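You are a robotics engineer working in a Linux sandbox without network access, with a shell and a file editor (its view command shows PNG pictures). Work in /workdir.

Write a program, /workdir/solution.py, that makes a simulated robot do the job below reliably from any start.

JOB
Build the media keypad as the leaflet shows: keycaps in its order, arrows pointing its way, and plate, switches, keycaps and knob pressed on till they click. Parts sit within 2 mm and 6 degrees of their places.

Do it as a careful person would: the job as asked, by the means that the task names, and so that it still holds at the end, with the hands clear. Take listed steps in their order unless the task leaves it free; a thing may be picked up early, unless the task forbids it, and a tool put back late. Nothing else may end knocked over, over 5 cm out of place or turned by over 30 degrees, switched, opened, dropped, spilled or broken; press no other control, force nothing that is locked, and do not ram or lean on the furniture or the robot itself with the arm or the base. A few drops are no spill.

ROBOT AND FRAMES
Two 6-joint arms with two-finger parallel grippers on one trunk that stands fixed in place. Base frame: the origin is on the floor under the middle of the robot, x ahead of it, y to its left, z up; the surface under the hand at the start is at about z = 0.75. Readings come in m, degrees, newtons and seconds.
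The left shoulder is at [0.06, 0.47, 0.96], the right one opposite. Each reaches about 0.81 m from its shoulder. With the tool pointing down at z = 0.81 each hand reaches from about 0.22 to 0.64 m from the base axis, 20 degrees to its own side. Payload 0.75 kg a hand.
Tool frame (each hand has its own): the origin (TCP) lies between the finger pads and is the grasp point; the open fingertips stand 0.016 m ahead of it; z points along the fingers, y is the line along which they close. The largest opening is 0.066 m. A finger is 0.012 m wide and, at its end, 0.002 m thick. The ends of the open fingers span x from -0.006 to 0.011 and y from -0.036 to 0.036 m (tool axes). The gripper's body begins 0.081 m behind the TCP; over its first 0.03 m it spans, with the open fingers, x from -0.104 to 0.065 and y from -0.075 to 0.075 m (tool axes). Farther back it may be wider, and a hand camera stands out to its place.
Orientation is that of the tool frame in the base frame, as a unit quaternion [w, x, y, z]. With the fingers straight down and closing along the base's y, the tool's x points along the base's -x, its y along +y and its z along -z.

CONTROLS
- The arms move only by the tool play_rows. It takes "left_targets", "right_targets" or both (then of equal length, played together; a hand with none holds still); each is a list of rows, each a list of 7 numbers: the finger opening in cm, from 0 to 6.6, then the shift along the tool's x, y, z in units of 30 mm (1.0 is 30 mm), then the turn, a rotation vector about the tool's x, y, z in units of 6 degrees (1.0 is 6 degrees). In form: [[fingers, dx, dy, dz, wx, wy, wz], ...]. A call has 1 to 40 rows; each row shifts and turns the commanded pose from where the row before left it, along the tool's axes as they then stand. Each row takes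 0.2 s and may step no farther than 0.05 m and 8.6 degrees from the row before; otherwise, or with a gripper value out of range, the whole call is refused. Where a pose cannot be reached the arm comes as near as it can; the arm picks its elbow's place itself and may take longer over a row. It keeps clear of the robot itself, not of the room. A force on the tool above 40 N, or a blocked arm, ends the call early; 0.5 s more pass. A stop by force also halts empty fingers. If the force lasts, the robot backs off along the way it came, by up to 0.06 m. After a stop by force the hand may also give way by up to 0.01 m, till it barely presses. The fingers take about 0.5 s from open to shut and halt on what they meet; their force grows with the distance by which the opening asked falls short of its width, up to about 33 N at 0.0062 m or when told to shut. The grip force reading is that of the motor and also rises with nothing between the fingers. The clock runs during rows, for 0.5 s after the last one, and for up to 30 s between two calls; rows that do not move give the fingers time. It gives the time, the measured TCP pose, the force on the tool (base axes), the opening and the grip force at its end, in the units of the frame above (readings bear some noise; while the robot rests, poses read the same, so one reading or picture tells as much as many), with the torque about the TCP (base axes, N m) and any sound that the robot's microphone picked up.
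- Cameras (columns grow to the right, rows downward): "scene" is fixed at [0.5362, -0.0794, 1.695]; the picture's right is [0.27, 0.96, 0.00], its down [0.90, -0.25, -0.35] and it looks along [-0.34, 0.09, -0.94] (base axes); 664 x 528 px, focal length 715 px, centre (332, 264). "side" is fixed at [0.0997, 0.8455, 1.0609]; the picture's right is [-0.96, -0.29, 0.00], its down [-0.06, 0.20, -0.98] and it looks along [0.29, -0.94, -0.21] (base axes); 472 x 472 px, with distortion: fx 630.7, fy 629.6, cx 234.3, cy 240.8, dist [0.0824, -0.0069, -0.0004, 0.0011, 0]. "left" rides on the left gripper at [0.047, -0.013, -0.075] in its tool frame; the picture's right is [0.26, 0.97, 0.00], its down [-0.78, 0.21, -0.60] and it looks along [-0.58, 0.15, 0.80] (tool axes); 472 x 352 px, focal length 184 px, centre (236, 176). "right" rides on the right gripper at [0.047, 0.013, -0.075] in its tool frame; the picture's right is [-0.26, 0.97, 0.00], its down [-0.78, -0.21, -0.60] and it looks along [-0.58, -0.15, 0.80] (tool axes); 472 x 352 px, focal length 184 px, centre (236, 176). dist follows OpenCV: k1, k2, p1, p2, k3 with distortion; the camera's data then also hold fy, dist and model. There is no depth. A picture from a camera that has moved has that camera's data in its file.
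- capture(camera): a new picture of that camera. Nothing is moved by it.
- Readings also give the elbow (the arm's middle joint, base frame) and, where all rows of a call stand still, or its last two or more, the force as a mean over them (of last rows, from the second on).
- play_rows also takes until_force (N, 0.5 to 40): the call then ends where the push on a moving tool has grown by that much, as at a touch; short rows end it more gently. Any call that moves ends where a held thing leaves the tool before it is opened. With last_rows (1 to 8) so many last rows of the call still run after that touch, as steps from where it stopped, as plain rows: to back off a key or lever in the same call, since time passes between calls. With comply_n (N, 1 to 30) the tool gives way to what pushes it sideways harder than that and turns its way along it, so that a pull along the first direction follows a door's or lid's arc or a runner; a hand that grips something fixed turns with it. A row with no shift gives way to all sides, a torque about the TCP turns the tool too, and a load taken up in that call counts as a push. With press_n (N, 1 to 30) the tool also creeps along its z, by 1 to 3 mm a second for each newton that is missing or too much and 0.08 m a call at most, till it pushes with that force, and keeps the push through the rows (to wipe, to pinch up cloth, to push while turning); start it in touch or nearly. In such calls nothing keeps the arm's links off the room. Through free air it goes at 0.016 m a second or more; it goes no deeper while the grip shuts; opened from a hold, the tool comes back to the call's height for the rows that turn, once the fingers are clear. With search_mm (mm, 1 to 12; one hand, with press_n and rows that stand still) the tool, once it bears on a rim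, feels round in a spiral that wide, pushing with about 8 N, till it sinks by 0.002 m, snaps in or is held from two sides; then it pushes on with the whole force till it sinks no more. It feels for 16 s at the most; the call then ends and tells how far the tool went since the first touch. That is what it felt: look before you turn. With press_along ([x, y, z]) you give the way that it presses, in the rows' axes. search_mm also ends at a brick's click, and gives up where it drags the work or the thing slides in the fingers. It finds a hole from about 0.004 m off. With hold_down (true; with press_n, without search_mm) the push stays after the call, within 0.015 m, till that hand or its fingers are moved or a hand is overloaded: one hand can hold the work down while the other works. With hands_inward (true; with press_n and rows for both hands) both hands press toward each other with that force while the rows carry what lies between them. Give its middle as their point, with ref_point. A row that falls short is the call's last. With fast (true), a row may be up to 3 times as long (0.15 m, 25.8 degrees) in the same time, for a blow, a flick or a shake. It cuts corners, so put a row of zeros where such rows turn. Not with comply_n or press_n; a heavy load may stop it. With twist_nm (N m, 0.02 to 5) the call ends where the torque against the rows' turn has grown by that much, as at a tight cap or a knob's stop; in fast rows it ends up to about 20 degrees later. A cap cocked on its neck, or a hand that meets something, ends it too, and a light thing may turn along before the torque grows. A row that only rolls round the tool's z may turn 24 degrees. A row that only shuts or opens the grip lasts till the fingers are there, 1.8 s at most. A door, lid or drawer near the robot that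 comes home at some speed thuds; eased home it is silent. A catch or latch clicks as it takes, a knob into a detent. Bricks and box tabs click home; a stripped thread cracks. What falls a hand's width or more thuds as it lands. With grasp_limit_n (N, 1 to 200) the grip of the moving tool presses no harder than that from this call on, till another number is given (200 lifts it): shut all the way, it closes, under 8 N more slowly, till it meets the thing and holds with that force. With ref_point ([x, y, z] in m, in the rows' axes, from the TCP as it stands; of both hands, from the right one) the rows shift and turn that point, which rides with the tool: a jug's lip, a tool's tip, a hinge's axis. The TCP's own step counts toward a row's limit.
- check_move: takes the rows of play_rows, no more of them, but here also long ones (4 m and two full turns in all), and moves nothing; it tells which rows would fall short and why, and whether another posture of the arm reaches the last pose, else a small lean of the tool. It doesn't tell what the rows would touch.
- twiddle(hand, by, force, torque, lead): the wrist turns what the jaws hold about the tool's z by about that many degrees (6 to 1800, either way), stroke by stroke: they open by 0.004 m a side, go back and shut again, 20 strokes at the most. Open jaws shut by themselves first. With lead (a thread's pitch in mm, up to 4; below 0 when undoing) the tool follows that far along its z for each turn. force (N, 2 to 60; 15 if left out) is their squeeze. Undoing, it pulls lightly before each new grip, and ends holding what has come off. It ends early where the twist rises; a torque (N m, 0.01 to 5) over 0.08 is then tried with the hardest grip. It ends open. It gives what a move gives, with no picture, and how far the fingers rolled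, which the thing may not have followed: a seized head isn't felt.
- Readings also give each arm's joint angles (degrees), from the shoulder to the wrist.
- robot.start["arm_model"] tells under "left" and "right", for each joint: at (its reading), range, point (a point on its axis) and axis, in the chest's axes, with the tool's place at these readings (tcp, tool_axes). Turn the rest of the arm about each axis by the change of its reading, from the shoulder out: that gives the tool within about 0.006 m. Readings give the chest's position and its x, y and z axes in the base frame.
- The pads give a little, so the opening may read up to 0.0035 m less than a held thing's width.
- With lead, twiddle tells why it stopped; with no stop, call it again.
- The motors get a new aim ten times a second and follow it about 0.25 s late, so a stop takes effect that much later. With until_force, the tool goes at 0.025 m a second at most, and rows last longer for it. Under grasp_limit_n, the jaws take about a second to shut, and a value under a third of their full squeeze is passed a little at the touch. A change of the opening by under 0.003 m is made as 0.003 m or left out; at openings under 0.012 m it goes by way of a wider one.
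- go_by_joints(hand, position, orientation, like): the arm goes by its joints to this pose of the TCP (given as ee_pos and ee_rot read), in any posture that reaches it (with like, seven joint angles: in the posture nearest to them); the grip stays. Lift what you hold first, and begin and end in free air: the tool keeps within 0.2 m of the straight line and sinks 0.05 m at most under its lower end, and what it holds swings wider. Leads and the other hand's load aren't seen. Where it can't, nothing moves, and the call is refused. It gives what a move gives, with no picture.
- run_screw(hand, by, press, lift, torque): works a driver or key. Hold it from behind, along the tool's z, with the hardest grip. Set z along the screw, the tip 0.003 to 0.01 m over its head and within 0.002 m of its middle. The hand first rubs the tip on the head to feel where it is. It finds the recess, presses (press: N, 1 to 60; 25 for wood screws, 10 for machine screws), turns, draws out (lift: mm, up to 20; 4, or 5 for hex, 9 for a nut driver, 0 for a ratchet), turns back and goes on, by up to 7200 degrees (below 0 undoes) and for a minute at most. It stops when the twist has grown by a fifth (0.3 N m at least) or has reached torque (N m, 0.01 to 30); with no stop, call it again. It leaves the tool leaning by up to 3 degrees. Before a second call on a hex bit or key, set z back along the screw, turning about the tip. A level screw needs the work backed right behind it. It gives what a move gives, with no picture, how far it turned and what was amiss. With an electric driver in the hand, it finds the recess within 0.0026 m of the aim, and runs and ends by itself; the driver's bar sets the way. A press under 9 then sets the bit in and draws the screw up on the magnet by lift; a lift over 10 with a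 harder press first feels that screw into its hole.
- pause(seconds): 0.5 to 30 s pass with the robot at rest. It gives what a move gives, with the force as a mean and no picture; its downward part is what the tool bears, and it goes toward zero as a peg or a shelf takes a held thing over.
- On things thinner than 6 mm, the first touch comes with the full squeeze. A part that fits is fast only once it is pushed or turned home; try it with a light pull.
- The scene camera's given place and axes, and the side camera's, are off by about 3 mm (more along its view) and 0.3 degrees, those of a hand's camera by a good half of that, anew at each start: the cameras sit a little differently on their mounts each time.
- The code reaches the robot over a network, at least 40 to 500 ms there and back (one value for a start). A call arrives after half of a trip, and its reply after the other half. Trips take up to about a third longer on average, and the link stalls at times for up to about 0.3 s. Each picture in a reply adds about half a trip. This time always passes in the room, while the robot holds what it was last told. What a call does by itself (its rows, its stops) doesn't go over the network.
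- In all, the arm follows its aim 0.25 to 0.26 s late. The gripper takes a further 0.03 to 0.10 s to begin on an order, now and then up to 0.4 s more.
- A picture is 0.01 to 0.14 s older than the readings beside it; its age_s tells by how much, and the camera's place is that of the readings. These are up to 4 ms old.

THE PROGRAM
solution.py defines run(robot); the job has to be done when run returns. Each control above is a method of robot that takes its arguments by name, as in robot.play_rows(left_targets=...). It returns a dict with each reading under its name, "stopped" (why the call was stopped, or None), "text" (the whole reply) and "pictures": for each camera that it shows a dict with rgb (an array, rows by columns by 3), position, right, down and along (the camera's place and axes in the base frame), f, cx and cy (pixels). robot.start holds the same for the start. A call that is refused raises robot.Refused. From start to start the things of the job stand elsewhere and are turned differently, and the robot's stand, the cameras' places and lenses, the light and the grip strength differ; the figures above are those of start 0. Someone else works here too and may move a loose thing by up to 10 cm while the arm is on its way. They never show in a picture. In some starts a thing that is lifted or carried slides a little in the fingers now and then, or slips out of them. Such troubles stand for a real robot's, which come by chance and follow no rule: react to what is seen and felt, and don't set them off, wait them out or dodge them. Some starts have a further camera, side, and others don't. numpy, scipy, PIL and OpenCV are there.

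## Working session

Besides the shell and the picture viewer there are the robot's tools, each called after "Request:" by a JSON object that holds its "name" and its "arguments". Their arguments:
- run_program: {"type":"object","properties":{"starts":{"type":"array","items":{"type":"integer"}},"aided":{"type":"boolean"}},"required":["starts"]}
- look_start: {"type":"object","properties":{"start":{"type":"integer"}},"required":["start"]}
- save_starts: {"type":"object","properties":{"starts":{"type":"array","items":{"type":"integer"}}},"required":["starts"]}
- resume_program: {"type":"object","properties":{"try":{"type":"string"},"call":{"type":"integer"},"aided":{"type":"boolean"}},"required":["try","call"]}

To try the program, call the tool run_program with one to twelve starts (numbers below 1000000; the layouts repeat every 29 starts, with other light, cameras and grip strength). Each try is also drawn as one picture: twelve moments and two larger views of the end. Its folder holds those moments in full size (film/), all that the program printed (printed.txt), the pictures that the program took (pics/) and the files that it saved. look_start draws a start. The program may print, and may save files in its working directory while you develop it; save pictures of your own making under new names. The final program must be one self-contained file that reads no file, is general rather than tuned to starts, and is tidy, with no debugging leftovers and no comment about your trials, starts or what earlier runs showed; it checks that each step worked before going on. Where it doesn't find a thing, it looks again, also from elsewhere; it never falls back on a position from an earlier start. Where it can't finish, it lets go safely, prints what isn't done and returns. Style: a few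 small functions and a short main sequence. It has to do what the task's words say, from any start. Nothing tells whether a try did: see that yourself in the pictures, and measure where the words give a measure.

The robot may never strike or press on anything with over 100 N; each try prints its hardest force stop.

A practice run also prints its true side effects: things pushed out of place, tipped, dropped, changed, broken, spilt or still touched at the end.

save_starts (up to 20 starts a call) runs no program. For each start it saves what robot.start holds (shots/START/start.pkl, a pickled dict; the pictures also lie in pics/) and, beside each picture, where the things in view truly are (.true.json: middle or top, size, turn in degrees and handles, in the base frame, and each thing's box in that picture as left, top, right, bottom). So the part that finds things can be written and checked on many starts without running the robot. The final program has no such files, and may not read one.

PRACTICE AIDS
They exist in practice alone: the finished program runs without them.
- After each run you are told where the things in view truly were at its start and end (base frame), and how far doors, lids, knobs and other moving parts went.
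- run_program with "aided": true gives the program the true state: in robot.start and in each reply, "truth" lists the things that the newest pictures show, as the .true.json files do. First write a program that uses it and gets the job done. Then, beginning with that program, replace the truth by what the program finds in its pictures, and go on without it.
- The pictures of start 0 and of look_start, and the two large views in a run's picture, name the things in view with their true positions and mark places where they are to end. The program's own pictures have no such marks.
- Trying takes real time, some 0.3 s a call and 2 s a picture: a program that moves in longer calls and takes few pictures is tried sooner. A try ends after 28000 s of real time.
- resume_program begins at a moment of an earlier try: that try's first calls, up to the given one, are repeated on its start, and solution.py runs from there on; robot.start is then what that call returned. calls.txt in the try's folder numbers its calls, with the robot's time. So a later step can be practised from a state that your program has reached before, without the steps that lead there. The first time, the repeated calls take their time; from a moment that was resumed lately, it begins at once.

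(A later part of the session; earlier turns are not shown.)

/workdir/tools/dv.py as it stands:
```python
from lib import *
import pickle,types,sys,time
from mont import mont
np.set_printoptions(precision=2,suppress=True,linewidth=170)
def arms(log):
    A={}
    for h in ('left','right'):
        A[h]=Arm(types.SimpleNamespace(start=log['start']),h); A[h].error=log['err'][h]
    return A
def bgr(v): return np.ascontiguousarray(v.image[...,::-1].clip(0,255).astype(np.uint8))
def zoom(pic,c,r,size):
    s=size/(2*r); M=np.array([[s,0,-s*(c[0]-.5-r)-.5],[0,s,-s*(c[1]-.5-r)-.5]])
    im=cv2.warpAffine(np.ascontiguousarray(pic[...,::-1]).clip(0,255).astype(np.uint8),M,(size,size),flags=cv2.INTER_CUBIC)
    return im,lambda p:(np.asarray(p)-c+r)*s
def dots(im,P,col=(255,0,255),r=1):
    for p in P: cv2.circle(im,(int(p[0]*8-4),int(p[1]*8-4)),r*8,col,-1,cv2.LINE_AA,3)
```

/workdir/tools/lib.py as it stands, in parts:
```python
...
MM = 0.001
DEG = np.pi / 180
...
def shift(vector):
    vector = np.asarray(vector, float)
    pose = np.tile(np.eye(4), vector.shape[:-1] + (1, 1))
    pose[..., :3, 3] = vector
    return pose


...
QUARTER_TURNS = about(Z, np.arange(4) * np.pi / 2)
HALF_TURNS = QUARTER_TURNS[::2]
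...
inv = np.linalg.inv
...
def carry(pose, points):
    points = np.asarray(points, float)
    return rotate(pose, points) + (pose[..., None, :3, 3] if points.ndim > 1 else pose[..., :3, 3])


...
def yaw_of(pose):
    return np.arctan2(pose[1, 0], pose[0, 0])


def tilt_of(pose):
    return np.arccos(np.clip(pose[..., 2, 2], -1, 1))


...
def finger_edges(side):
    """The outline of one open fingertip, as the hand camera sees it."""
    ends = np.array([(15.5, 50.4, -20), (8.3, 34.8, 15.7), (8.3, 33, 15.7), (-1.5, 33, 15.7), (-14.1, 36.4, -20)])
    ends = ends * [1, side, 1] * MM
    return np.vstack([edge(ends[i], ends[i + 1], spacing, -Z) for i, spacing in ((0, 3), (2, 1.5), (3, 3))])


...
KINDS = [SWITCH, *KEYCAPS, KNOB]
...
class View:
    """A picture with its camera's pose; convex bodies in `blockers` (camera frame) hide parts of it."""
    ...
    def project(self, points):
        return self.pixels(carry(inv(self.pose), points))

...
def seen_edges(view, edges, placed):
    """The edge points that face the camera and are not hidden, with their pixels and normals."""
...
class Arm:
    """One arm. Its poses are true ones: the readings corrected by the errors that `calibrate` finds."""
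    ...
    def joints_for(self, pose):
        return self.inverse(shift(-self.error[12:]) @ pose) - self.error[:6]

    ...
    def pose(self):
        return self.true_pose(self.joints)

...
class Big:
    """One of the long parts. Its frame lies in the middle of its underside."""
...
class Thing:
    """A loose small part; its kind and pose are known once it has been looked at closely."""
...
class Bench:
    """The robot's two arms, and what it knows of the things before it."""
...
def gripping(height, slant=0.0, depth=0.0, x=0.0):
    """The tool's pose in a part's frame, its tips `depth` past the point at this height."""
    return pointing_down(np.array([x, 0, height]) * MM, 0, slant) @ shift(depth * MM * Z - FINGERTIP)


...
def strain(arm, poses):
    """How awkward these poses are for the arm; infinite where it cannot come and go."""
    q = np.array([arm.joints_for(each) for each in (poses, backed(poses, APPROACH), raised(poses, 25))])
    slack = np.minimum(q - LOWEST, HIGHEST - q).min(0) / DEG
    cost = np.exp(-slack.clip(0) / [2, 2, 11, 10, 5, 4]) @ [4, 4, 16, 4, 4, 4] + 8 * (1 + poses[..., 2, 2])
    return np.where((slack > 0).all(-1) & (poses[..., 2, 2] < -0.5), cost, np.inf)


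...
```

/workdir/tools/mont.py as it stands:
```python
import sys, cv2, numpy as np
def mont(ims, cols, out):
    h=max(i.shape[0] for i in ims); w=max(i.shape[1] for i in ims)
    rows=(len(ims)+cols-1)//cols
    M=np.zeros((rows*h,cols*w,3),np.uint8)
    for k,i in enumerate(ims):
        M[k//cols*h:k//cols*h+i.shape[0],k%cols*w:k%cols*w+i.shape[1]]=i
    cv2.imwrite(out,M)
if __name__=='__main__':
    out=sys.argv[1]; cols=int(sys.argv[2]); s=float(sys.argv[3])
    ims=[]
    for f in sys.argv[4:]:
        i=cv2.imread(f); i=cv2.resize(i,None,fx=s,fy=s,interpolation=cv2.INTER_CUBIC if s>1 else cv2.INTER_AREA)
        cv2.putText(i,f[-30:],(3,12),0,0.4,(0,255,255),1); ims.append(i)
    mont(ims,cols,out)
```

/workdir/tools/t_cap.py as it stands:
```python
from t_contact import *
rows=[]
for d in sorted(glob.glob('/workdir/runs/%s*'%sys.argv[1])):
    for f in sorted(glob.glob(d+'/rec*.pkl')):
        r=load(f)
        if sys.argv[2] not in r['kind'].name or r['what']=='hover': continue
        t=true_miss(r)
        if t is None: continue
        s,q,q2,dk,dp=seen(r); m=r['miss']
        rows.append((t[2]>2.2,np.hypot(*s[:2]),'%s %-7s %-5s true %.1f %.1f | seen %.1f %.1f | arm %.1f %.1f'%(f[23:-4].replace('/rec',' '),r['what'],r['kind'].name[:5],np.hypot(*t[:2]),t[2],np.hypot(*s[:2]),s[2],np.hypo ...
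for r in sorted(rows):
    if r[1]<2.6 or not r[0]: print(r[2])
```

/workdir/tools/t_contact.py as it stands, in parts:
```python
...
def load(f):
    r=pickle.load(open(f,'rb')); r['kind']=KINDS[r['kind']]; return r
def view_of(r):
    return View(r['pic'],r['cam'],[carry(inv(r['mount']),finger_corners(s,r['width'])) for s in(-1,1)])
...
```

```bash
cd /workdir/tools; cat ../src/f_bench.py; python3 - <<'E'
from t_contact import *
ims=[]
for s,n in ((311,1),(302,10),(309,1),(327,4),(306,1),(311,49)):
    r=load('/workdir/runs/062_start%d/rec%03d.pkl'%(s,n)); v=view_of(r)
    im,f=zoom(255*(r['pic']['rgb']/255.)**.5,v.project(carry(r['tool'],[0.005,0,.01])),45,450)
    for side in (-1,1):
        e=finger_edges(side); p=e[:,:3]+[0,side*(r['width']/2-.033),0]
        dots(im,f(v.project(carry(r['tool'],p))),(255,0,255),1)
    ims.append(im)
    S=pickle.load(open('/workdir/runs/062_start%d/'%s+[x for x in os.listdir('/workdir/runs/062_start%d'%s) if x.startswith('ck')][0],'rb'))
    e=S['arms'][0]['error']; print(s,(e[:6]/DEG).round(1),(e[6:9]/MM).round(1),(e[9:12]/DEG).round(2),(e[12:]/MM).round(1))
mont(ims,3,'/workdir/tmp/a.png')
E
```

```text
# ---------------------------------------------------------------- finding the board and calibrating

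def top_view(view, image, frame, half, pixel):
    """The plane z = 0 of `frame` as seen from above, and the frame's x, y of each of its pixels."""
    grid = np.stack(np.meshgrid(*[np.arange(-h, h, pixel) for h in half]), -1)
    pixels = view.project(carry(frame, np.insert(grid, 2, 0, axis=-1).reshape(-1, 3))).reshape(grid.shape)
    return sample(image * view.open, pixels), grid


def find_board(view):
    """The pose of the project board: its x runs to the robot's right, its y away from the robot."""
    found, (red, green, _) = [], np.moveaxis(view.image, -1, 0)
    for yaw in np.arange(-110, -69, 2) * DEG:
        frame = flat(0.4, 0.1, MAT_Z, yaw)
        mint, grid = top_view(view, np.clip((green - red) / (green + 40), -0.2, 0.2), frame, (0.65, 0.4), 3 * MM)
        pattern = np.pad(np.pad(np.zeros((55, 182), np.float32), 6, constant_values=1), 6, constant_values=-0.9)
        _, best, _, (column, row) = cv2.minMaxLoc(cv2.filter2D(mint, -1, pattern, borderType=cv2.BORDER_CONSTANT))
        found.append((best, frame @ shift([*grid[row, column], 0])))
    guess = max(found, key=lambda item: item[0])[1]
    place = lambda x: [inv(view.pose) @ guess @ flat(x[0], x[1], 0, x[2])]
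    x, _ = align([(view, MAT_EDGES)], place, [0.01, 0.01, 2 * DEG], (6, 4, 2))
    x, quality = align([(view, MAT_EDGES), (view, RACK_EDGES)], lambda x: place(x) * 2, [0.01, 0.01, 2 * DEG], (2, 1.5), x)
    return guess @ flat(x[0], x[1], 0, x[2]), quality


def find_leaflet(view, board):
    """The pose of the middle of the leaflet's foot, at the height of the mat."""
    x, y = np.array([(x, 0) for x in range(-200, 201, 5)] + [(x, y) for x in (-210, 210) for y in range(5, 60, 3)]).T
    border = np.c_[x, y * np.sin(LEAFLET_LEAN), y * np.cos(LEAFLET_LEAN) - 11] * MM
    inward = np.where((y > 0)[:, None], -np.sign(x)[:, None] * X, Y) * 2 * MM
    dx, dy, yaw = np.mgrid[-24:25:3, -12:13, -4:4.1:0.5].reshape(3, -1)
    poses = board @ shift(np.c_[dx, dy + 132, 0 * dx] * MM) @ about(Z, yaw * DEG)
    bluish = np.log((view.image[..., 2] + 5) / (view.image[..., 0] + 5))
    step = sample(bluish, view.project(carry(poses, border + inward))) - sample(bluish, view.project(carry(poses, border - inward)))
    return poses[np.argmax(step.clip(-0.3, 0.3).sum(1) - np.hypot(dx, 3 * dy) / 30)]


def spot_long_part(view, paint, board, edges, height, roll):
    """Poses at which the picture shows something like these edges beside this paint, this high over the mat and so far rolled."""
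    level = np.median(edges[:, 2])
    frame, pixel, flat_edges = raised(board, height) @ shift(level * Z), 1.5 * MM, edges[abs(edges[:, 2] - level) < 6 * MM]
    (paint, grid), *tops = [top_view(view, image, frame, (0.39, 0.17), pixel) for image in (paint, *np.moveaxis(view.image, -1, 0))]
    slopes = np.array([np.gradient(np.log(top + 20)) for top, _ in tops])
    lines = ((slopes[:, 1] + 1j * slopes[:, 0]) ** 2).sum(0)
    lines *= np.minimum(0.3 + 2 * cv2.blur(paint, (7, 7)), 1) / (abs(lines) + 0.03)
    lines = [cv2.GaussianBlur(half.copy(), (0, 0), 0.7) for half in (lines.real, lines.imag)]
    sight = (inv(frame) @ view.pose)[:3, 2]
    flatten = np.array([1, 1j, -(sight[0] + 1j * sight[1]) / min(sight[2], -0.5)])
    spins, scores = about(Z, np.arange(0, 360, 2) * DEG) @ about(X, roll) @ shift(-level * Z), []
    for spin in spins:
        cells = np.round(carry(spin, flat_edges[:, :3]) @ flatten / pixel) + 80 + 80j
        pattern = np.zeros((161, 161), complex)
        np.add.at(pattern, (cells.imag.astype(int), cells.real.astype(int)), -(rotate(spin, flat_edges[:, 3:6]) @ flatten) ** 2)
        scores.append(sum(cv2.filter2D(image, -1, half, borderType=cv2.BORDER_CONSTANT)
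                          for image, half in zip(lines, (pattern.real, pattern.imag))))
    best, spin = np.max(scores, 0), np.argmax(scores, 0)
    guesses = [frame @ shift([*grid[peak], 0]) @ spins[spin[peak]] for peak in sorted(peaks(best, 2, 0), key=lambda peak: -best[peak])[:30]]
    return [guess @ half_turn for guess in guesses for half_turn in HALF_TURNS]


def peaks(image, radius, least):
    return list(zip(*np.nonzero((image >= cv2.dilate(image, np.ones((2 * radius + 1,) * 2))) & (image > least))))


def fit_errors(arm, shots, board, marks):
    """Finds the arm's errors from hand-camera pictures of its fingertips, the board and `marks` (edges, rough pose)."""
    views, joints = [arm.view(*shot) for shot in shots], np.array([q for _, q in shots])
    fingers = View(dict(shots[0][0], rgb=np.percentile([picture["rgb"] for picture, _ in shots], 80, axis=0)))
    marks = [(MAT_EDGES, board), (RACK_EDGES, board)] + marks
    spread = np.r_[ERROR_SPREAD, [0] * 6, [3 * MM, 3 * MM, DEG] * (len(marks) - 2)]
    sights = [(fingers, FINGER_EDGES)] + [(view, edges) for edges, _ in marks for view in views]

    def place(x):
        cameras = inv(arm.true_pose(joints, x[:15]) @ arm.true_mount(x[:15]))
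        poses = [pose @ flat(dx, dy, 0, yaw) for (_, pose), (dx, dy, yaw) in zip(marks, x[15:].reshape(-1, 3))]
        return np.concatenate([[inv(arm.true_mount(x[:15]))]] + [cameras @ pose for pose in poses])

    x = np.zeros(len(spread))
    for count, reaches in ((1, (12, 9, 6, 4, 2)), (1 + len(views), (35, 30, 25, 18, 12, 8, 5)),
                           (len(sights), (10, 7, 5, 4, 3, 2, 2, 1.5))):
        x, quality = align(sights[:count], place, spread + 1e-9, reaches, x)
    return x[:15], quality

Traceback (most recent call last):
  File "<stdin>", line 10, in <module>
NameError: name 'os' is not defined. Did you mean: 's'? Or did you forget to import 'os'?
```

View /workdir/tmp/a.png

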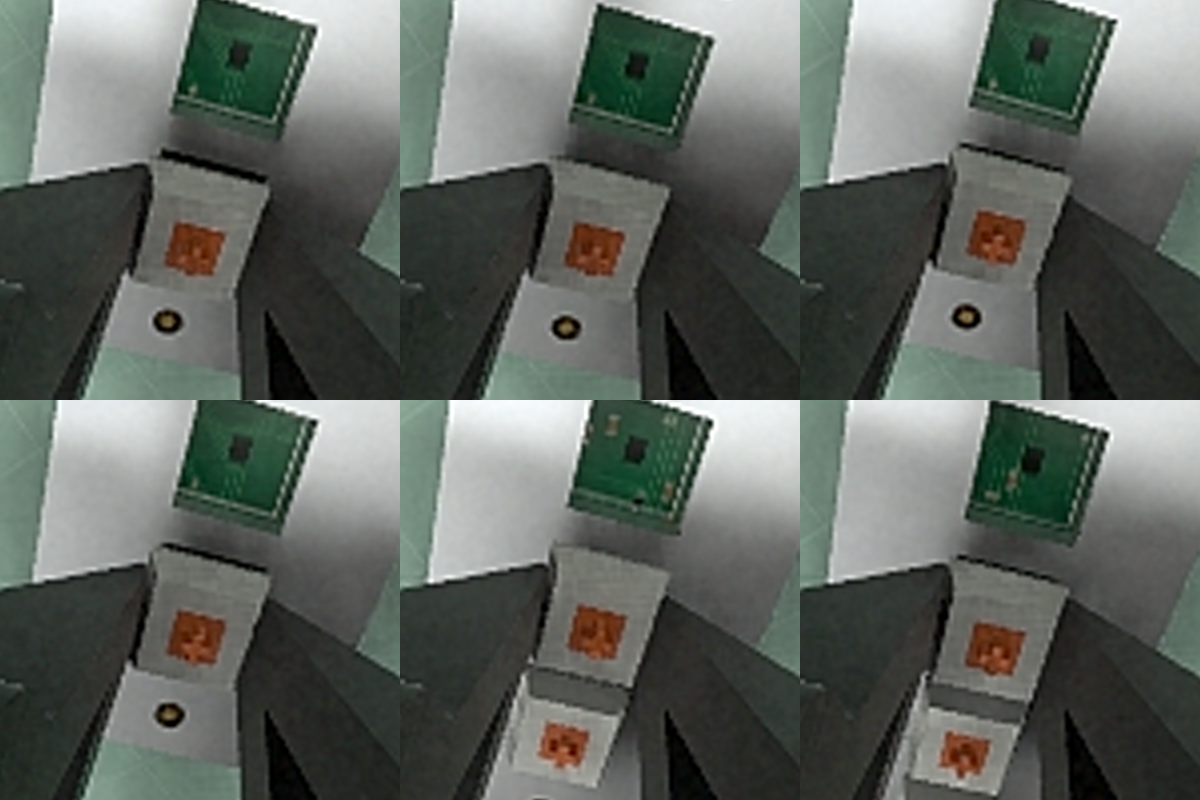

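```bash
cd /workdir/tools; python3 - <<'E'
from t_contact import *
import os
ims=[]
for s,n in ((311,1),(302,10),(309,1),(327,4),(306,1),(311,49)):
    r=load('/workdir/runs/062_start%d/rec%03d.pkl'%(s,n)); v=view_of(r)
    im,f=zoom(255*(r['pic']['rgb']/255.)**.5,v.project(carry(r['tool'],[0.005,0,.01])),45,450)
    for side in (-1,1):
        e=finger_edges(side); p=e[:,:3]+[0,side*(r['width']/2-.033),0]
        dots(im,f(v.project(carry(r['tool'],p))),(255,0,255),1)
    ims.append(im)
mont(ims,3,'/workdir/tmp/a.png')
for d in sorted(glob.glob('/workdir/runs/06[02]*')):
    c=glob.glob(d+'/ck*')
    if not c: continue
    S=pickle.load(open(c[0],'rb'))
    e=S['arms'][0]['error']; print(d[14:],(e[:6]/DEG).round(1),(e[6:9]/MM).round(1),(e[9:12]/DEG).round(2),(e[12:]/MM).round(1))
E
```

```text
060_start301 [ 0.8  0.2  0.  -2.   0.4  2.8] [ 1.3 -2.5 -0.9] [-0.26  0.06 -0.11] [ 0.9 -0.6  1.9]
060_start302 [-0.1  0.2  0.1  1.  -0.8  2.7] [ 1.2 -0.   1.4] [ 0.2   0.15 -0.08] [-5.3  3.   3.6]
060_start303 [-0.5  0.   0.4  1.9  0.3  1.7] [-3.2  0.4  4. ] [-0.11  0.16  0.04] [ 4.5 -4.6  1.7]
060_start304 [ 0.9 -0.2  0.1 -3.1 -1.1 -1.6] [-0.4 -2.   0.7] [-0.15  0.18 -0.08] [-6.8  4.1  0.4]
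060_start307 [-0.1 -0.2  0.5  1.2 -1.7 -1.7] [ 1.9 -2.3  0.3] [-0.09 -0.12 -0.16] [-9.1 -3.6  2.2]
060_start308 [ 1.1 -0.6 -0.2 -1.8  1.4 -2.3] [ 3.  -2.4 -0.7] [ 0.06 -0.14 -0.19] [ 5.4 -5.4 -3.3]
060_start310 [ 0.3 -0.1  0.1 -0.9  1.5  0.6] [ 3.  -0.5 -2.1] [-0.05 -0.12  0.02] [ 2.6 -4.2  1.8]
060_start312 [-0.1 -0.2  0.1  0.2 -2.1  0.8] [-1.6  0.4  5.5] [-0.   -0.11 -0.07] [-8.4  0.2  1.6]
060_start314 [-0.8  0.3  0.4  1.9  0.  -1.1] [0.4 0.1 2.5] [0.03 0.08 0.04] [7.3 2.7 4.8]
060_start317 [-0.9 -0.  -0.2  2.9  2.9 -3.4] [-0.7 -1.7  1.5] [ 0.27 -0.18 -0.02] [ 3.3 -5.1 -1. ]
060_start318 [ 0.9 -0.4  0.9 -3.6 -0.9 -1.8] [2.3 1.9 1.3] [-0.11 -0.06  0.01] [ 1.6 -3.   4. ]
060_start325 [ 0.5 -0.2  0.1 -2.4  1.3 -0.9] [ 2.9 -0.4 -3.7] [0.08 0.16 0.14] [ 1.1 -1.7  0.6]
062_start299 [ 1.2 -0.  -0.2 -3.5  0.1  1.9] [-0.7  0.6 -1.7] [ 0.1   0.04 -0.04] [ 0.8  4.8 -0.8]
062_start302 [-0.2  0.   0.3  1.  -0.7  2.7] [1.9 1.  0.3] [ 0.01 -0.06 -0.13] [-3.2  2.5  2.1]
062_start306 [-0.8  0.2 -0.9  1.3 -2.  -0.4] [-1.8  2.   2.1] [ 0.17 -0.05 -0.18] [-14.2  -2.9  -1.3]
062_start309 [-0.3 -0.1  0.4 -0.1 -0.3  0. ] [-1.9  2.1  6.5] [-0.07 -0.01 -0.11] [4.  2.2 2.7]
062_start311 [ 0.3 -0.2  0.5 -1.6  0.4  0.4] [-0.7  1.3  2.8] [-0.18 -0.13 -0.2 ] [-2.6 -4.5  4.3]
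062_start327 [ 0.2 -0.3  0.4 -0.5  0.6  2.9] [-2.3  3.2  2.7] [-0.08 -0.21  0.  ] [ 4.6 -0.3 -0.8]
```

View /workdir/tmp/a.png

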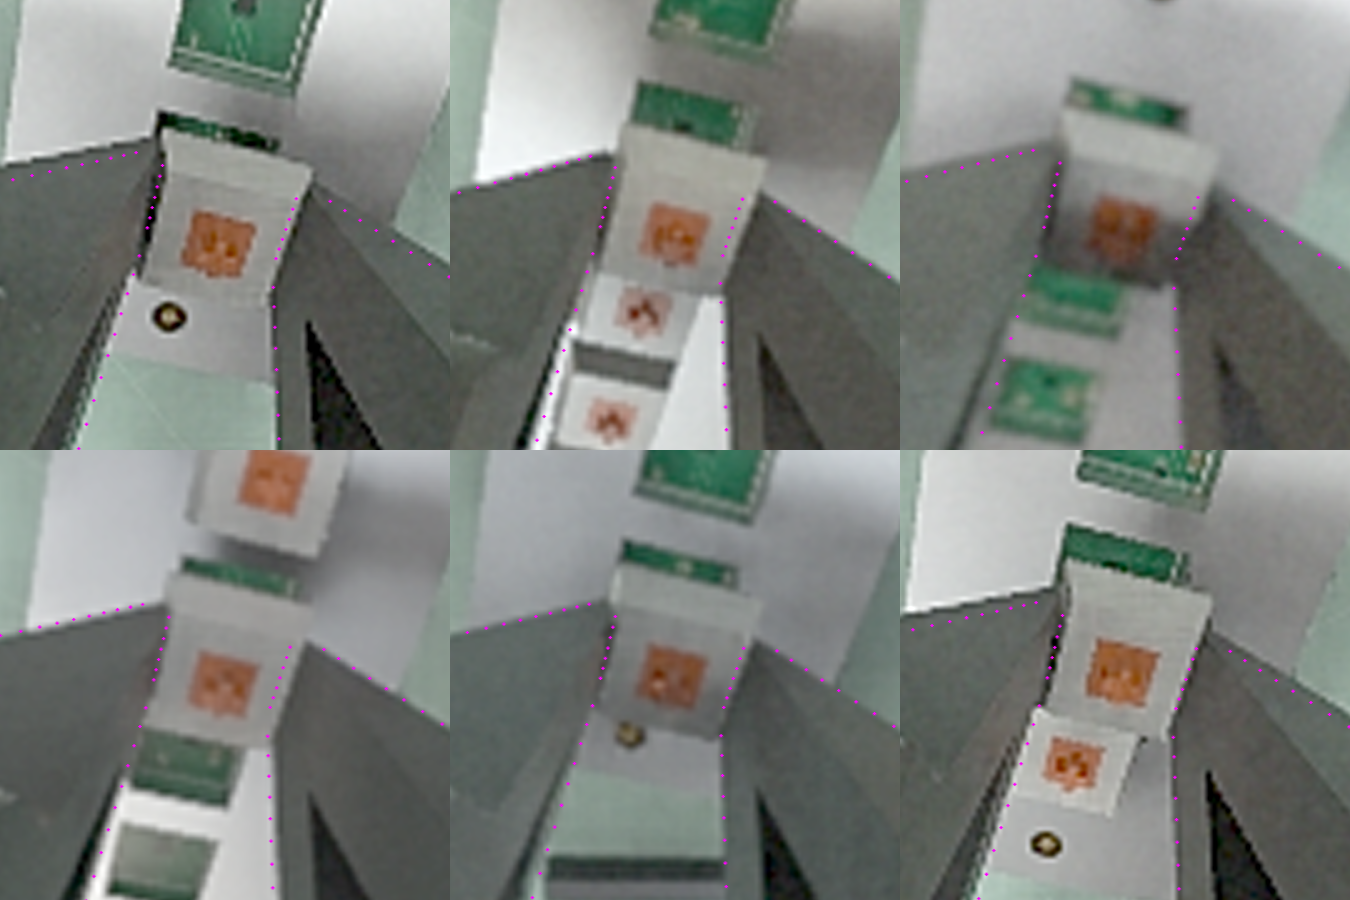

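```bash
cd /workdir; for r in 041_start4 060_start302 062_start309; do echo == $r; grep -n -B32 "TROUBLE the .*keycap did not click" runs/$r/out.txt | grep -v "settle\|> lower" | cut -c1-130 | head -28; done; cd tools; python3 t_cap.py 062 knob
```

```text
== 041_start4
594-  < choose_grasp left [-3.5 0.0 18.0 -180.0 0.0 0.0] 0.078
595-  > pick_up #995 t1482  left Thing(red keycap [305.  99. 766.] T0)
596-   reach_for pic140 q0.70 [-0.6 -0.4 0.0 0.0 0.1 0.2]
598-   slide [-0.7 -0.1 0.7 -0.1 -0.3 -0.1] F [-1.   2.4  3.1]
599-   width 0.0169
600-   measure_held pic141 q0.66 [-0.2 -0.3 -0.4 0.1 -4.0 0.3]
601-  > insert #1005 t1494 
602-   measure_held pic142 q0.61 [-0.0 -0.1 -0.2 -0.2 -0.3 -0.2]
603-   line_up pic142 q0.65 [0.1 -1.0 0.1 0.1 0.1 -0.4]
606-    slide [2.1 2.2 1.2 -0.7 0.4 -0.2] F [-7.3  7.8  3.9]
607-    slide [1.6 1.7 -2.0 -0.5 0.2 -0.1] F [-3.1  3.   8.1]
608-   < lower 0.928
609-   push 14 [-0.2 0.1 0.0 -0.0 0.4 -0.4] F [ 1.   1.4 12.8]
610-   push 20 [-0.2 0.1 0.1 -0.0 0.7 -0.8] F [ 6.9 -5.6 18.1]
611-   push 26 [-0.3 0.2 0.5 0.1 1.0 -1.0] F [ 6.1 -4.7 24.2]
612-   push 32 [-0.4 0.3 1.8 0.2 1.3 -1.1] F [ 3.5 -1.1 25. ]
613-   push 0 [0.4 0.9 1.5 0.1 0.4 -0.4] F [ 4.2 -3.4 -1.6]
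614-   > press_on #1019 t1510 left 8
616-    slide [1.7 -0.5 -2.0 -0.2 0.1 -0.1] F [ 1.1 -2.2  3.3]
617-    push 14 [0.2 3.7 6.6 -0.9 0.2 0.0] F [-0.1 -0.6  4.3]
618-    push 20 [0.2 3.5 7.0 -0.9 -0.2 0.2] F [ 5.4 -5.1 12.3]
619-    push 26 [-0.0 3.8 7.0 -0.9 -0.2 0.2] F [-1.2  0.  15.1]
620-    push 32 [-0.1 3.8 7.0 -0.7 -0.3 0.2] F [ 4.7 -5.9 22.9]
621-    push 38 [-0.1 3.7 7.2 -0.7 -0.3 0.2] F [ 2.8 -4.6 28.3]
622-    push 44 [-0.2 3.7 7.3 -0.8 -0.5 0.3] F [ 6.  -7.9 33.2]
623-    !! 1034 [] stopped in row 3 (left hand): the force on the tool passed its limit at 42 N (the readings are from after the s
624-    push 0 [1.1 -0.2 -0.6 -0.1 -0.1 0.2] F [-0.1 -1.5 -5.2]
625-   < press_on False
== 060_start302
285-   reach_for pic53 q0.69 [0.0 -0.0 -0.0 -0.1 -0.0 -0.4]
287-   slide [0.5 -0.5 -0.3 0.0 0.0 0.1] F [-2.4  1.3  5. ]
288-   width 0.0169
289-   measure_held pic54 q0.60 [0.3 -0.2 -0.4 0.4 1.4 0.5]
290-  > insert #504 t894 
291-   measure_held pic55 q0.59 [0.1 -0.1 -0.3 -0.5 0.6 0.4]
292-   line_up pic55 q0.65 [-0.5 0.5 0.4 0.0 0.0 0.1]
295-    slide [0.7 1.5 -2.4 -0.4 0.5 -0.1] F [-4.5  3.   2.7]
296-    slide [1.0 0.7 -2.0 -0.4 0.2 0.0] F [ 1.9 -1.9  6.5]
297-   < lower [ 1.2 -0.4  0.9]
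298-   push 14 [0.0 -0.1 0.1 -0.1 0.1 0.0] F [ 6.1 -4.7 11.1]
299-   push 20 [0.0 -0.1 0.2 -0.1 0.1 0.0] F [ 4.2 -4.6 17.5]
300-   push 26 [0.1 -0.2 0.4 -0.0 0.2 0.1] F [ 1.8 -2.6 21.8]
301-   push 32 [0.1 -0.2 1.8 0.1 0.4 0.3] F [ 1.5 -1.1 26.2]
302-   push 0 [-0.1 -0.2 1.7 0.1 0.1 0.1] F [-1.4  0.1 -1.4]
303-   !! 523 ['heard: thud, thud'] None [-2.1, 0.7, -0.8]
304-   > press_on #524 t930 left 8
306-    slide [-0.9 -0.3 0.3 -0.1 0.1 0.0] F [-0.3 -0.8  3.3]
307-    push 14 [-1.2 -2.0 6.6 0.5 -0.3 0.0] F [ 6.4 -6.4 10. ]
308-    push 20 [-1.2 -2.3 6.6 0.4 -0.4 -0.1] F [-1.5  1.1 11.1]
309-    push 26 [-1.1 -2.2 6.7 0.4 -0.4 -0.1] F [-3.6  3.1 17.2]
310-    push 32 [-1.1 -2.2 6.7 0.4 -0.4 -0.1] F [-0.9  1.5 22. ]
311-    push 38 [-1.1 -2.3 6.8 0.3 -0.7 -0.2] F [ 9.9 -8.  27.8]
312-    push 44 [-1.1 -2.6 6.8 0.3 -0.7 -0.2] F [-1.1  1.3 32.4]
313-    push 50 [-1.2 -2.4 6.8 0.3 -0.7 -0.2] F [ 0.7  0.  37.6]
314-    !! 544 [] stopped in row 3 (left hand): the force on the tool passed its limit at 41 N (the readings are from after the st
315-    push 0 [1.6 0.2 -2.9 -0.1 0.1 -0.1] F [ 1.1  0.2 -5.4]
316-   < press_on 7.173
== 062_start309
403-   measure_held pic94 q0.49 [-0.4 -0.0 -0.5 0.1 0.9 -0.3]
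404-   line_up pic94 q0.53 [0.2 0.3 -0.7 0.1 -0.0 0.1]
407-    slide [1.1 -0.6 0.5 0.0 -0.1 0.1] F [-0.2 -0.2  3.2]
408-    slide [1.1 -0.6 -1.1 0.3 0.5 0.1] F [-10.9   9.6   4.6]
409-   < lower [-0.6  1.2  0. ]
410-   measure_held pic95 q0.47 [-0.2 -0.1 -0.6 0.2 -1.5 -0.0]
411-   line_up pic95 q0.54 [0.6 -0.4 -0.2 -0.0 0.0 -0.0]
414-    slide [0.4 -0.7 0.2 0.0 0.2 0.1] F [-1.4  0.4  3.3]
415-    slide [0.4 -0.6 -2.4 0.0 0.2 0.3] F [-7.3  5.6  7.3]
416-   < lower [-0.6  0.6  1.4]
417-   push 14 [0.1 -0.0 0.1 0.1 0.1 0.2] F [ 0.8 -1.8 11.7]
418-   push 20 [0.1 -0.0 0.1 0.0 -0.0 0.2] F [ 1.9 -2.4 17. ]
419-   push 26 [0.2 -0.1 0.1 -0.1 0.2 0.3] F [-1.5  0.  21.1]
420-   push 32 [0.3 -0.2 0.8 -0.1 0.3 0.5] F [ 0.1 -1.6 25.7]
421-   push 0 [0.2 -0.8 0.9 0.2 0.3 0.3] F [-2.3  3.  -0.5]
422-   > press_on #674 t908 left 8
424-    slide [-0.4 0.1 -0.5 -0.0 0.1 0.3] F [ 1.2 -1.5  2.9]
425-    push 14 [2.6 -2.3 6.4 0.7 0.3 -0.3] F [-2.4  2.5  3.6]
426-    push 20 [2.7 -2.1 6.5 0.7 0.3 -0.2] F [ 5.5 -4.9 12.8]
427-    push 26 [2.7 -2.2 6.6 0.7 0.2 -0.2] F [-1.7  1.7 15.2]
428-    push 32 [2.7 -2.1 6.6 0.7 0.2 -0.3] F [ 8.  -7.2 22.4]
429-    push 38 [2.7 -2.2 6.7 0.7 0.2 -0.3] F [ 5.9 -5.5 27.8]
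430-    push 44 [2.8 -2.2 6.7 0.7 0.2 -0.3] F [-3.1  3.7 30.3]
431-    push 50 [2.8 -2.1 6.8 0.6 0.2 -0.3] F [ 5.1 -2.2 37.4]
432-    !! 689 [] stopped in row 3 (left hand): the force on the tool passed its limit at 42 N (the readings are from after the st
433-    push 0 [2.3 1.5 -1.0 -0.1 0.1 -0.3] F [ 0.4 -0.5 -5.6]
434-   < press_on 6.269
435:   TROUBLE the yellow keycap did not click
306 045 clicked knob  true 0.3 0.0 | seen 0.2 -0.9 | arm 1.3 0.3
302 045 clicked knob  true 0.2 0.0 | seen 0.5 -1.3 | arm 0.4 0.4
327 046 clicked knob  true 1.2 0.0 | seen 0.6 -0.7 | arm 0.7 -0.5
327 045 contact knob  true 0.5 1.0 | seen 0.7 0.7 | arm 0.7 -0.5
302 044 contact knob  true 1.1 1.0 | seen 0.8 0.3 | arm 0.4 0.4
306 043 off     knob  true 1.3 1.0 | seen 0.8 0.2 | arm 1.5 -0.5
306 044 contact knob  true 0.9 1.0 | seen 0.9 0.4 | arm 1.3 0.3
```

```bash
cd /workdir; cat src/i_bench.py; grep -v "settle\|slide\|push" runs/062_start299/out.txt | cut -c1-170 | sed -n 20,75p
```

```text
# ---------------------------------------------------------------- what lies where

@dataclass(eq=False)
class Big:
    """One of the long parts. Its frame lies in the middle of its underside."""
    name: str
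    edges: np.ndarray
    blocks: list            # outlines and their heights
    width: float
    hold: float             # the height of the fingertips on it
    height: float           # at which it lies over the mat at first
    handle: tuple = None    # x, width and hold of a bit by which it can be lifted from above, however it lies
    pose: np.ndarray = None
    home: np.ndarray = None
    lost: bool = False      # whether it may no longer lie at its pose

    @property
    def corners(self):
        return at_height(along_outline(oblong(160, self.width), 8), 0)

    def paint_in(self, view, board):
        """How likely each pixel shows the part's colour."""
        find_paints(view, board)
        green = view.shares[..., PAINTS.index("green")]
        return green if self.edges is CIRCUIT_EDGES else view.cover - green

    def painted(self, view, paint, pose):
        inside = at_height(along_outline(oblong(150, 36), 5), np.median(self.edges[:, 2]) / MM)
        return sample(paint, view.project(carry(pose, inside))).mean()

    def on_stands(self):
        return (self.home is not None and gap(self.pose[:3, 3], self.home[:3, 3]) < 20 * MM
                and abs(carry(inv(self.home) @ self.pose, self.corners)[:, 2]).max() < 4 * MM)

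    def lies_at(self, places):
        ends = at_height(oblong(146, 24), 0)
        return np.linalg.norm(carry(places, ends) - carry(self.pose, ends), axis=-1).max(-1).min() < 3.7 * MM


@dataclass(eq=False)
class Thing:
    """A loose small part; its kind and pose are known once it has been looked at closely."""
    point: np.ndarray
    paints: np.ndarray
    kind: Kind = None
    pose: np.ndarray = None

    def block(self):
        if self.pose is None:
            return shift(self.point), disc(21), 9
        corners = carry(self.pose, self.kind.corners) / MM
        return np.eye(4), cv2.convexHull(corners[:, :2].astype(np.float32))[:, 0], corners[:, 2].max()


class Bench:
    """The robot's two arms, and what it knows of the things before it."""

    def __init__(self, robot):
        self.robot = robot
        self.arms = self.left, self.right = Arm(robot, "left"), Arm(robot, "right")
        self.plate = Big("plate", PLATE_EDGES, [(oblong(160, 46), 5)], 46, 0.3, 8, (69.7, 20.3, 1))
        self.circuit = Big("circuit board", CIRCUIT_EDGES, [(oblong(154, 40), 1.6), (disc(16, KNOB_X), 20)], 40, -3.5, 8,
                           (KNOB_X, 12, 2.6))
        self.keypad = Big("case", CASE_EDGES, [(oblong(160, 46), 14), (oblong(66, 34), 19), (oblong(150, 4), 25)], 46, 4, 0)
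        self.big, self.loose = [self.plate, self.circuit, self.keypad], []
        self.wary, self.tips = False, 0     # whether a part may have fallen on the keypad, and how often that was tilted

    def relief(self, without=None, fixed_only=False):
        blocks = [(self.board, oblong(590, 210), 0), (self.board, RACK, 6.2),
                  (np.eye(4), oblong(354, 2000), 850),                          # the robot's stand
                  (self.leaflet, oblong(1200, 300, 0, 178), 25),                # tools beside the leaflet
                  (self.leaflet, oblong(320, 300, -460, -60), 40)]              # the dish
        blocks += [(self.board, stand, 8) for stand in STANDS]
        blocks += [(part.pose, *block) for part in self.big if part is not without for block in part.blocks]
        blocks += [thing.block() for thing in self.loose if thing is not without and not fixed_only]
        return Relief(self.board, self.leaflet, blocks)

    def over_rack(self, point):
        return bool((abs(carry(inv(self.board), point)[:2] / MM - RACK.mean(0)) < np.ptp(RACK, axis=0) / 2 + 3).all())

    def sort_out(self, view):
        """Keeps those paints of the view that lie over the bare mat or table, and the bright ones over the dark rack."""
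        pixels = np.stack(np.meshgrid(*[np.arange(size) + 0.5 for size in view.open.shape[::-1]]), -1)
        x, y, _ = np.moveaxis(carry(inv(self.leaflet), view.hits(pixels, TABLE_Z)) / MM, -1, 0)
        fixed, behind = self.relief(fixed_only=True), np.zeros(x.shape)
        for level in MAT_Z + np.array([2, 6, 12, 18, 24, 31, 38]) * MM:
            points = view.hits(pixels, level)
            top = fixed.tops(points, [2])[0]
            behind = np.maximum(behind, (top - MAT_Z) * (top > level) * (points[..., 0] > 0.185))
        low = (x > -295) & (x < 358) & (y > -265) & (y < np.where(abs(x) < 216, -1, 25)) & (behind < 7 * MM)
        bare = low & (behind == 0)
        find_paints(view, self.board)
        view.shares[..., :-1] *= low[..., None]
        view.shares[~bare, -3:-1] = view.shares[~bare, -3:-1] ** 3 * [1, 0]
        view.cover = np.clip(2.5 * np.where(bare, view.cover, view.shares[..., :-1].sum(2)) - 1.25, 0, 1)
        return view

    def note_loose(self, view, near=None, steepest=42 * DEG):
        """Brings the list of loose parts up to date with this view. Around `near` it adds none that may be mere glare."""
        steep = lambda point: unit(view.pose[:3, 3] - point)[2] > np.cos(steepest)
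        patch = np.mgrid[-4:5:2, -4:5:2, 0:1].reshape(3, -1).T * MM
        self.sort_out(view)
        self.loose = [thing for thing in self.loose
                      if not (steep(thing.point) and paints_at(view, thing.point + patch)[-1] > 0.9)]
        frame = self.board @ shift([20 * MM, 0, 5 * MM])
        cover, grid = top_view(view, view.cover, frame, (0.36, 0.17), 1.5 * MM)
        cover = cv2.GaussianBlur(cover, (0, 0), 3)
        cover -= np.maximum(*[cv2.morphologyEx(cover, cv2.MORPH_OPEN, np.ones(line)) for line in ((1, 41), (41, 1))])
        for peak in sorted(peaks(cover, 4, 0.23), key=lambda peak: -cover[peak]):
            point = carry(frame, [*grid[peak], 0])
            paints = paints_at(view, point + patch)
            point = view.hits(view.project(point), floor_under(self.board, point) + 6 * MM)
            wanted = near is None or gap(point, near) < 50 * MM and paints[PAINTS.index("white")] < 0.8 * paints[:-1].sum()
            if wanted and steep(point) and all(gap(point, thing.point) > 13 * MM for thing in self.loose):
                self.loose.append(Thing(point, paints))
        return view

    def spot_big(self, view, part):
        """The two likeliest poses of a long part in a picture from afar; a lost one may lean."""
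        paint = part.paint_in(view, self.board)
        homes = [other.home for other in self.big if other is not part and other.pose is not None and not other.lost and other.on_stands()]

        def worth(fit):
            pose, quality = fit
            own = part.home is not None and gap(pose[:3, 3], part.home[:3, 3]) < 12 * MM
            taken = any(gap(pose[:3, 3], home[:3, 3]) < 40 * MM for home in homes)
            outside = max(0, off_board(self.board, pose[:3, 3]) + 15) / 100
            return quality + 0.3 * part.painted(view, paint, pose) + 0.15 * own - 0.3 * taken - 0.15 * self.over_rack(pose[:3, 3]) - outside

        rolls, give = ((-40, -22, 0, 22, 40), 5) if part.lost else ((0,), 0.1)
        guesses = [guess for roll in rolls for guess in spot_long_part(view, paint, self.board, part.edges, part.height, roll * DEG)]
        fits = [refine([view], part.edges, guess, (2, 2, 0.1, give, give, 1.5), (3, 2, 1.5)) for guess in guesses]
        best, *others = [pose for pose, _ in sorted(fits, key=worth, reverse=True)]
        return best, max(others, key=lambda pose: gap(pose[:3, 3], best[:3, 3]) > 15 * MM or abs(pose[:3, 0] @ best[:3, 0]) < 0.95)

    def scene(self):
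        return View(self.robot.capture(camera="scene")["pictures"]["scene"])

    def park(self, *arms):
        for arm in arms:
            drawn_in, parked = parking(arm)
            if not np.allclose(arm.joints, parked, atol=4 * DEG):
                travel(arm, arm.true_pose(drawn_in), self.relief())
                arm.swing(parked)

    def use(self, arm):
        """Takes the other arm out of this one's way, and this one back from its side."""
        self.park(self.left if arm is self.right else self.right)
        drawn_in, parked = parking(arm)
        if np.allclose(arm.joints, parked, atol=4 * DEG):
            arm.swing(drawn_in)
        return arm

    def survey(self):
        self.park(*self.arms)
        self.loose = []
        return self.note_loose(self.scene(), steepest=70 * DEG)

    def get_ready(self):
        """Finds the board and the things on it, and calibrates both arms against them."""
        for arm in self.arms:
            for joints in parking(arm):
                arm.swing(joints)
        view = self.scene()
        self.board, quality = find_board(view)
        if quality < 0.25:
            raise Trouble("the project board is not to be seen")
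        self.leaflet = find_leaflet(view, self.board)
        self.plate.home, self.circuit.home = self.board @ shift(np.array([[-195, -45, 8], [-195, 45, 8]]) * MM)
        for part in self.big:
            part.pose, _ = self.spot_big(view, part)
        self.note_loose(view, steepest=70 * DEG)
        for arm in (self.right, self.left):
            calibrate(self.use(arm), self.board, [(part.edges, part.pose) for part in self.big])


   > measure_big #72 t84  circuit board
    measure_big pic4 q0.43 [0.5 -0.1 -0.5 -0.0 0.0 0.4]
    measure_big pic4 q0.28 [-0.5 0.1 -0.5 0.0 -0.1 0.6]
 > fit_plate #75 t86 
  > back_on_stands #75 t86  plate
  > measure_big #75 t86  circuit board
   measure_big pic5 q0.43 [-0.1 0.0 -0.3 -0.0 -0.0 -0.1]
   measure_big pic5 q0.29 [2.3 -0.0 0.3 0.0 0.7 0.2]
  > put_on_pins #78 t88  plate circuit board 3.500
   > take_big #78 t88  plate circuit board
    > measure_big #78 t88  circuit board
     measure_big pic6 q0.42 [0.2 -0.2 0.1 0.0 -0.1 -0.1]
     measure_big pic6 q0.29 [2.0 0.2 0.4 0.0 0.9 0.2]
    > measure_big #81 t90  plate
     measure_big pic7 q0.67 [0.5 0.7 0.4 -0.1 -0.0 0.1]
     measure_big pic7 q0.40 [-0.5 -0.7 0.5 0.1 0.1 0.0]
    width 0.0454
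   < take_big [343.0 115.7 782.3 0.0 0.2 -21.3]
   > lay_down #91 t102  plate 3.500
    !! 92 [] stopped in row 11 (left hand): the held thing left the tool; the commanded pose is now the measured one [1.5, -2.9, 0.1]
    TROUBLE the left arm was stopped: stopped in row 11 (left hand): the held thing left the tool; the commanded pose is now the measured one
 > recover #92 t106 
  > free_hands #92 t106 
  > find_big #95 t109  plate
   > survey #95 t109 
   < survey 
  > survey #125 t190 
  < survey 
 > fit_plate #129 t197 
  > back_on_stands #129 t197  plate
   > take_big #129 t197  plate
    TROUBLE the left hand cannot get at the plate
 > recover #129 t197 
  > free_hands #129 t197 
  > survey #131 t200 
  < survey 
 > fit_plate #138 t204 
  > back_on_stands #138 t204  plate
   > take_big #138 t204  plate
    TROUBLE the left hand cannot get at the plate
 > recover #138 t204 
  > free_hands #138 t204 
  > survey #140 t207 
  < survey 
 > fit_plate #147 t212 
  > back_on_stands #147 t212  plate
   > take_big #147 t212  plate
    TROUBLE the left hand cannot get at the plate
 > recover #147 t212 
  > free_hands #147 t212 
 end #147 t212 cpu 53 pics 19
```

```bash
cd /workdir/tools; cat dv.py; cat t_miss.py | head -30; cat ../exp/e23.py ../exp/drop.py
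```

```text
from lib import *
import pickle,types,sys,time
from mont import mont
np.set_printoptions(precision=2,suppress=True,linewidth=170)
def arms(log):
    A={}
    for h in ('left','right'):
        A[h]=Arm(types.SimpleNamespace(start=log['start']),h); A[h].error=log['err'][h]
    return A
def bgr(v): return np.ascontiguousarray(v.image[...,::-1].clip(0,255).astype(np.uint8))
def zoom(pic,c,r,size):
    s=size/(2*r); M=np.array([[s,0,-s*(c[0]-.5-r)-.5],[0,s,-s*(c[1]-.5-r)-.5]])
    im=cv2.warpAffine(np.ascontiguousarray(pic[...,::-1]).clip(0,255).astype(np.uint8),M,(size,size),flags=cv2.INTER_CUBIC)
    return im,lambda p:(np.asarray(p)-c+r)*s
def dots(im,P,col=(255,0,255),r=1):
    for p in P: cv2.circle(im,(int(p[0]*8-4),int(p[1]*8-4)),r*8,col,-1,cv2.LINE_AA,3)
from dv import *
# run checkpoint picture
d='/workdir/runs/'+sys.argv[1]
S=pickle.load(open(d+'/ck%s.pkl'%sys.argv[2],'rb')); P=pickle.load(open(d+'/pics.pkl','rb'))
b=Bench.__new__(Bench); b.board,b.leaflet=S['board'],S['leaflet']; parts=b.circuit,b.plate,b.keypad=[Big(**x) for x in S['parts']]; b.big=[p for p in parts if p.name in S['big']]
ims=[]
for i in map(int,sys.argv[3:]):
    b.loose=[]; v=View(P[i][1],P[i][2]); b.note_loose(v,steepest=70*DEG)
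    print(i,P[i][0])
    for t in b.loose: print((t.point/MM).round(), t.paints.round(2), [round(resemblance(k,t.paints),2) for k in KINDS])
    tr=[t for t in P[i][5] if 'knob' in t['name']][0]; c=v.project(np.array(tr['centre'])); print(PAINTS, paints_at(v,np.array(tr['centre'])+np.mgrid[-4:5:2,-4:5:2,0:1].reshape(3,-1).T*MM))
    ims+=[zoom(v.image,c,50,400)[0], zoom(np.dstack([v.cover*255]*3),c,50,400)[0]]
mont(ims,4,'/workdir/tmp/a.png')
DROPS = {'circuit board': 1, 'plate': 1} if START % 3 else {'plate': 1}
if START in (62, 222, 227, 236, 226): DROPS = {'plate': 1}
if START < 29: DROPS = {}
DROPS.update([{'switch': 3, 'yellow keycap': 1}, {'switch': 1, 'knob': 1}, {'switch': 5, 'red keycap': 1}][START % 3])
STATE['most'] = 12
import os, re
START = int(re.search(r'start(\d+)', os.getcwd())[1]); RNG = np.random.default_rng(START); COUNT = {}
travel_ = travel
def travel(arm, goal, relief):
    who = sys._getframe(1).f_code.co_name; name = arm.part and arm.part.name
    if who in ('insert', 'lay_down') and name:
        COUNT[name] = COUNT.get(name, 0) + 1
        if DROPS.get(name) == COUNT[name]:
            if who == 'insert':
                travel_(arm, goal @ shift([RNG.uniform(-25, 25) * MM * (RNG.random() < .7), RNG.normal() * 5 * MM, 0]), relief)
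                arm.slide(raised(arm.pose, -RNG.uniform(0, 14)))
            else:
                arm.play([arm.aim_for(arm.joints + RNG.uniform(.3, 1) * (arm.joints_for(goal) - arm.joints))])
            arm.grip = arm.width + 10 * MM; arm.play([arm.aim] * 2); say('DROPPED', name)
            raise Stopped('dropped ' + name)
    travel_(arm, goal, relief)
```

```bash
cd /workdir/tools; cat > t_big.py <<'E'
from dv import *
d='/workdir/runs/'+sys.argv[1]
S=pickle.load(open(d+'/ck%s.pkl'%sys.argv[2],'rb')); P=pickle.load(open(d+'/pics.pkl','rb'))
b=Bench.__new__(Bench); b.board,b.leaflet=S['board'],S['leaflet']; parts=b.circuit,b.plate,b.keypad=[Big(**x) for x in S['parts']]; b.big=[p for p in parts if p.name in S['big']]
b.loose=[Thing(p,q,None if k is None else KINDS[k],T) for p,q,k,T in S['loose']]
arm=Arm.__new__(Arm); vars(arm).update(S['arms'][0])
for p in parts: print(p.name,(p.pose[:3,3]/MM).round(),yaw_of(p.pose)/DEG,tilt_of(p.pose)/DEG)
print([ (t['name'],t['centre'],t['yaw'],t.get('tilt')) for t in P[-1][5] if 'plate' in t['name'] or 'case' in t['name']])
part=b.plate; x,width,hold=part.handle; steps=np.arange(-2,3)
g=(shift(x*MM*X)@QUARTER_TURNS[1::2]@gripping(hold,10*steps[:,None]*DEG)).reshape(-1,4,4)
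print(strain(arm,part.pose@g)); print(strain(arm,(part.home@HALF_TURNS)[:,None]@g)); print((arm.joints_for(part.pose@g)/DEG).round())
ims=[]
for i in range(8,len(P)):
    v=View(P[i][1],P[i][2]); im=bgr(v); dots(im,seen_edges(v,part.edges,inv(v.pose)@part.pose)[1]); ims.append(cv2.resize(im,(472,352)))
mont(ims[:9],3,'/workdir/tmp/a.png')
E
python3 t_big.py 062_start299 129
```

```text
circuit board [343. 116. 780.] -21.33451800178088 0.2275806586575933
plate [287. -81. 764.] -88.32707123496432 53.07124223619414
case [342. 116. 762.] 158.53137293283993 0.2982737516972089
[('keypad case', [0.341, 0.114, 0.774], -21.0, 0), ('switch plate', [0.349, 0.15, 0.784], -25.0, 90)]
[inf inf inf inf inf inf inf inf inf inf]
[[0.93 0.53 0.39 0.2  0.14 0.15 0.2  0.41 0.52 0.95]
 [1.01 5.56 0.72 2.6  1.1  0.98 2.88 0.6  5.87 0.73]]
[[-62.  80.  11. -26. 104. -68.]
 [-56.  88.  11. -61. 118. 109.]
 [-60.  82.  11. -35. 107. -67.]
 [-57.  86.  11. -52. 115. 111.]
 [-58.  84.  11. -43. 111. -68.]
 [-58.  84.  11. -44. 111. 112.]
 [-57.  86.  11. -52. 115. -69.]
 [-60.  82.  11. -35. 107. 112.]
 [-56.  89.  11. -61. 118. -70.]
 [-62.  80.  11. -26. 104. 112.]]
```

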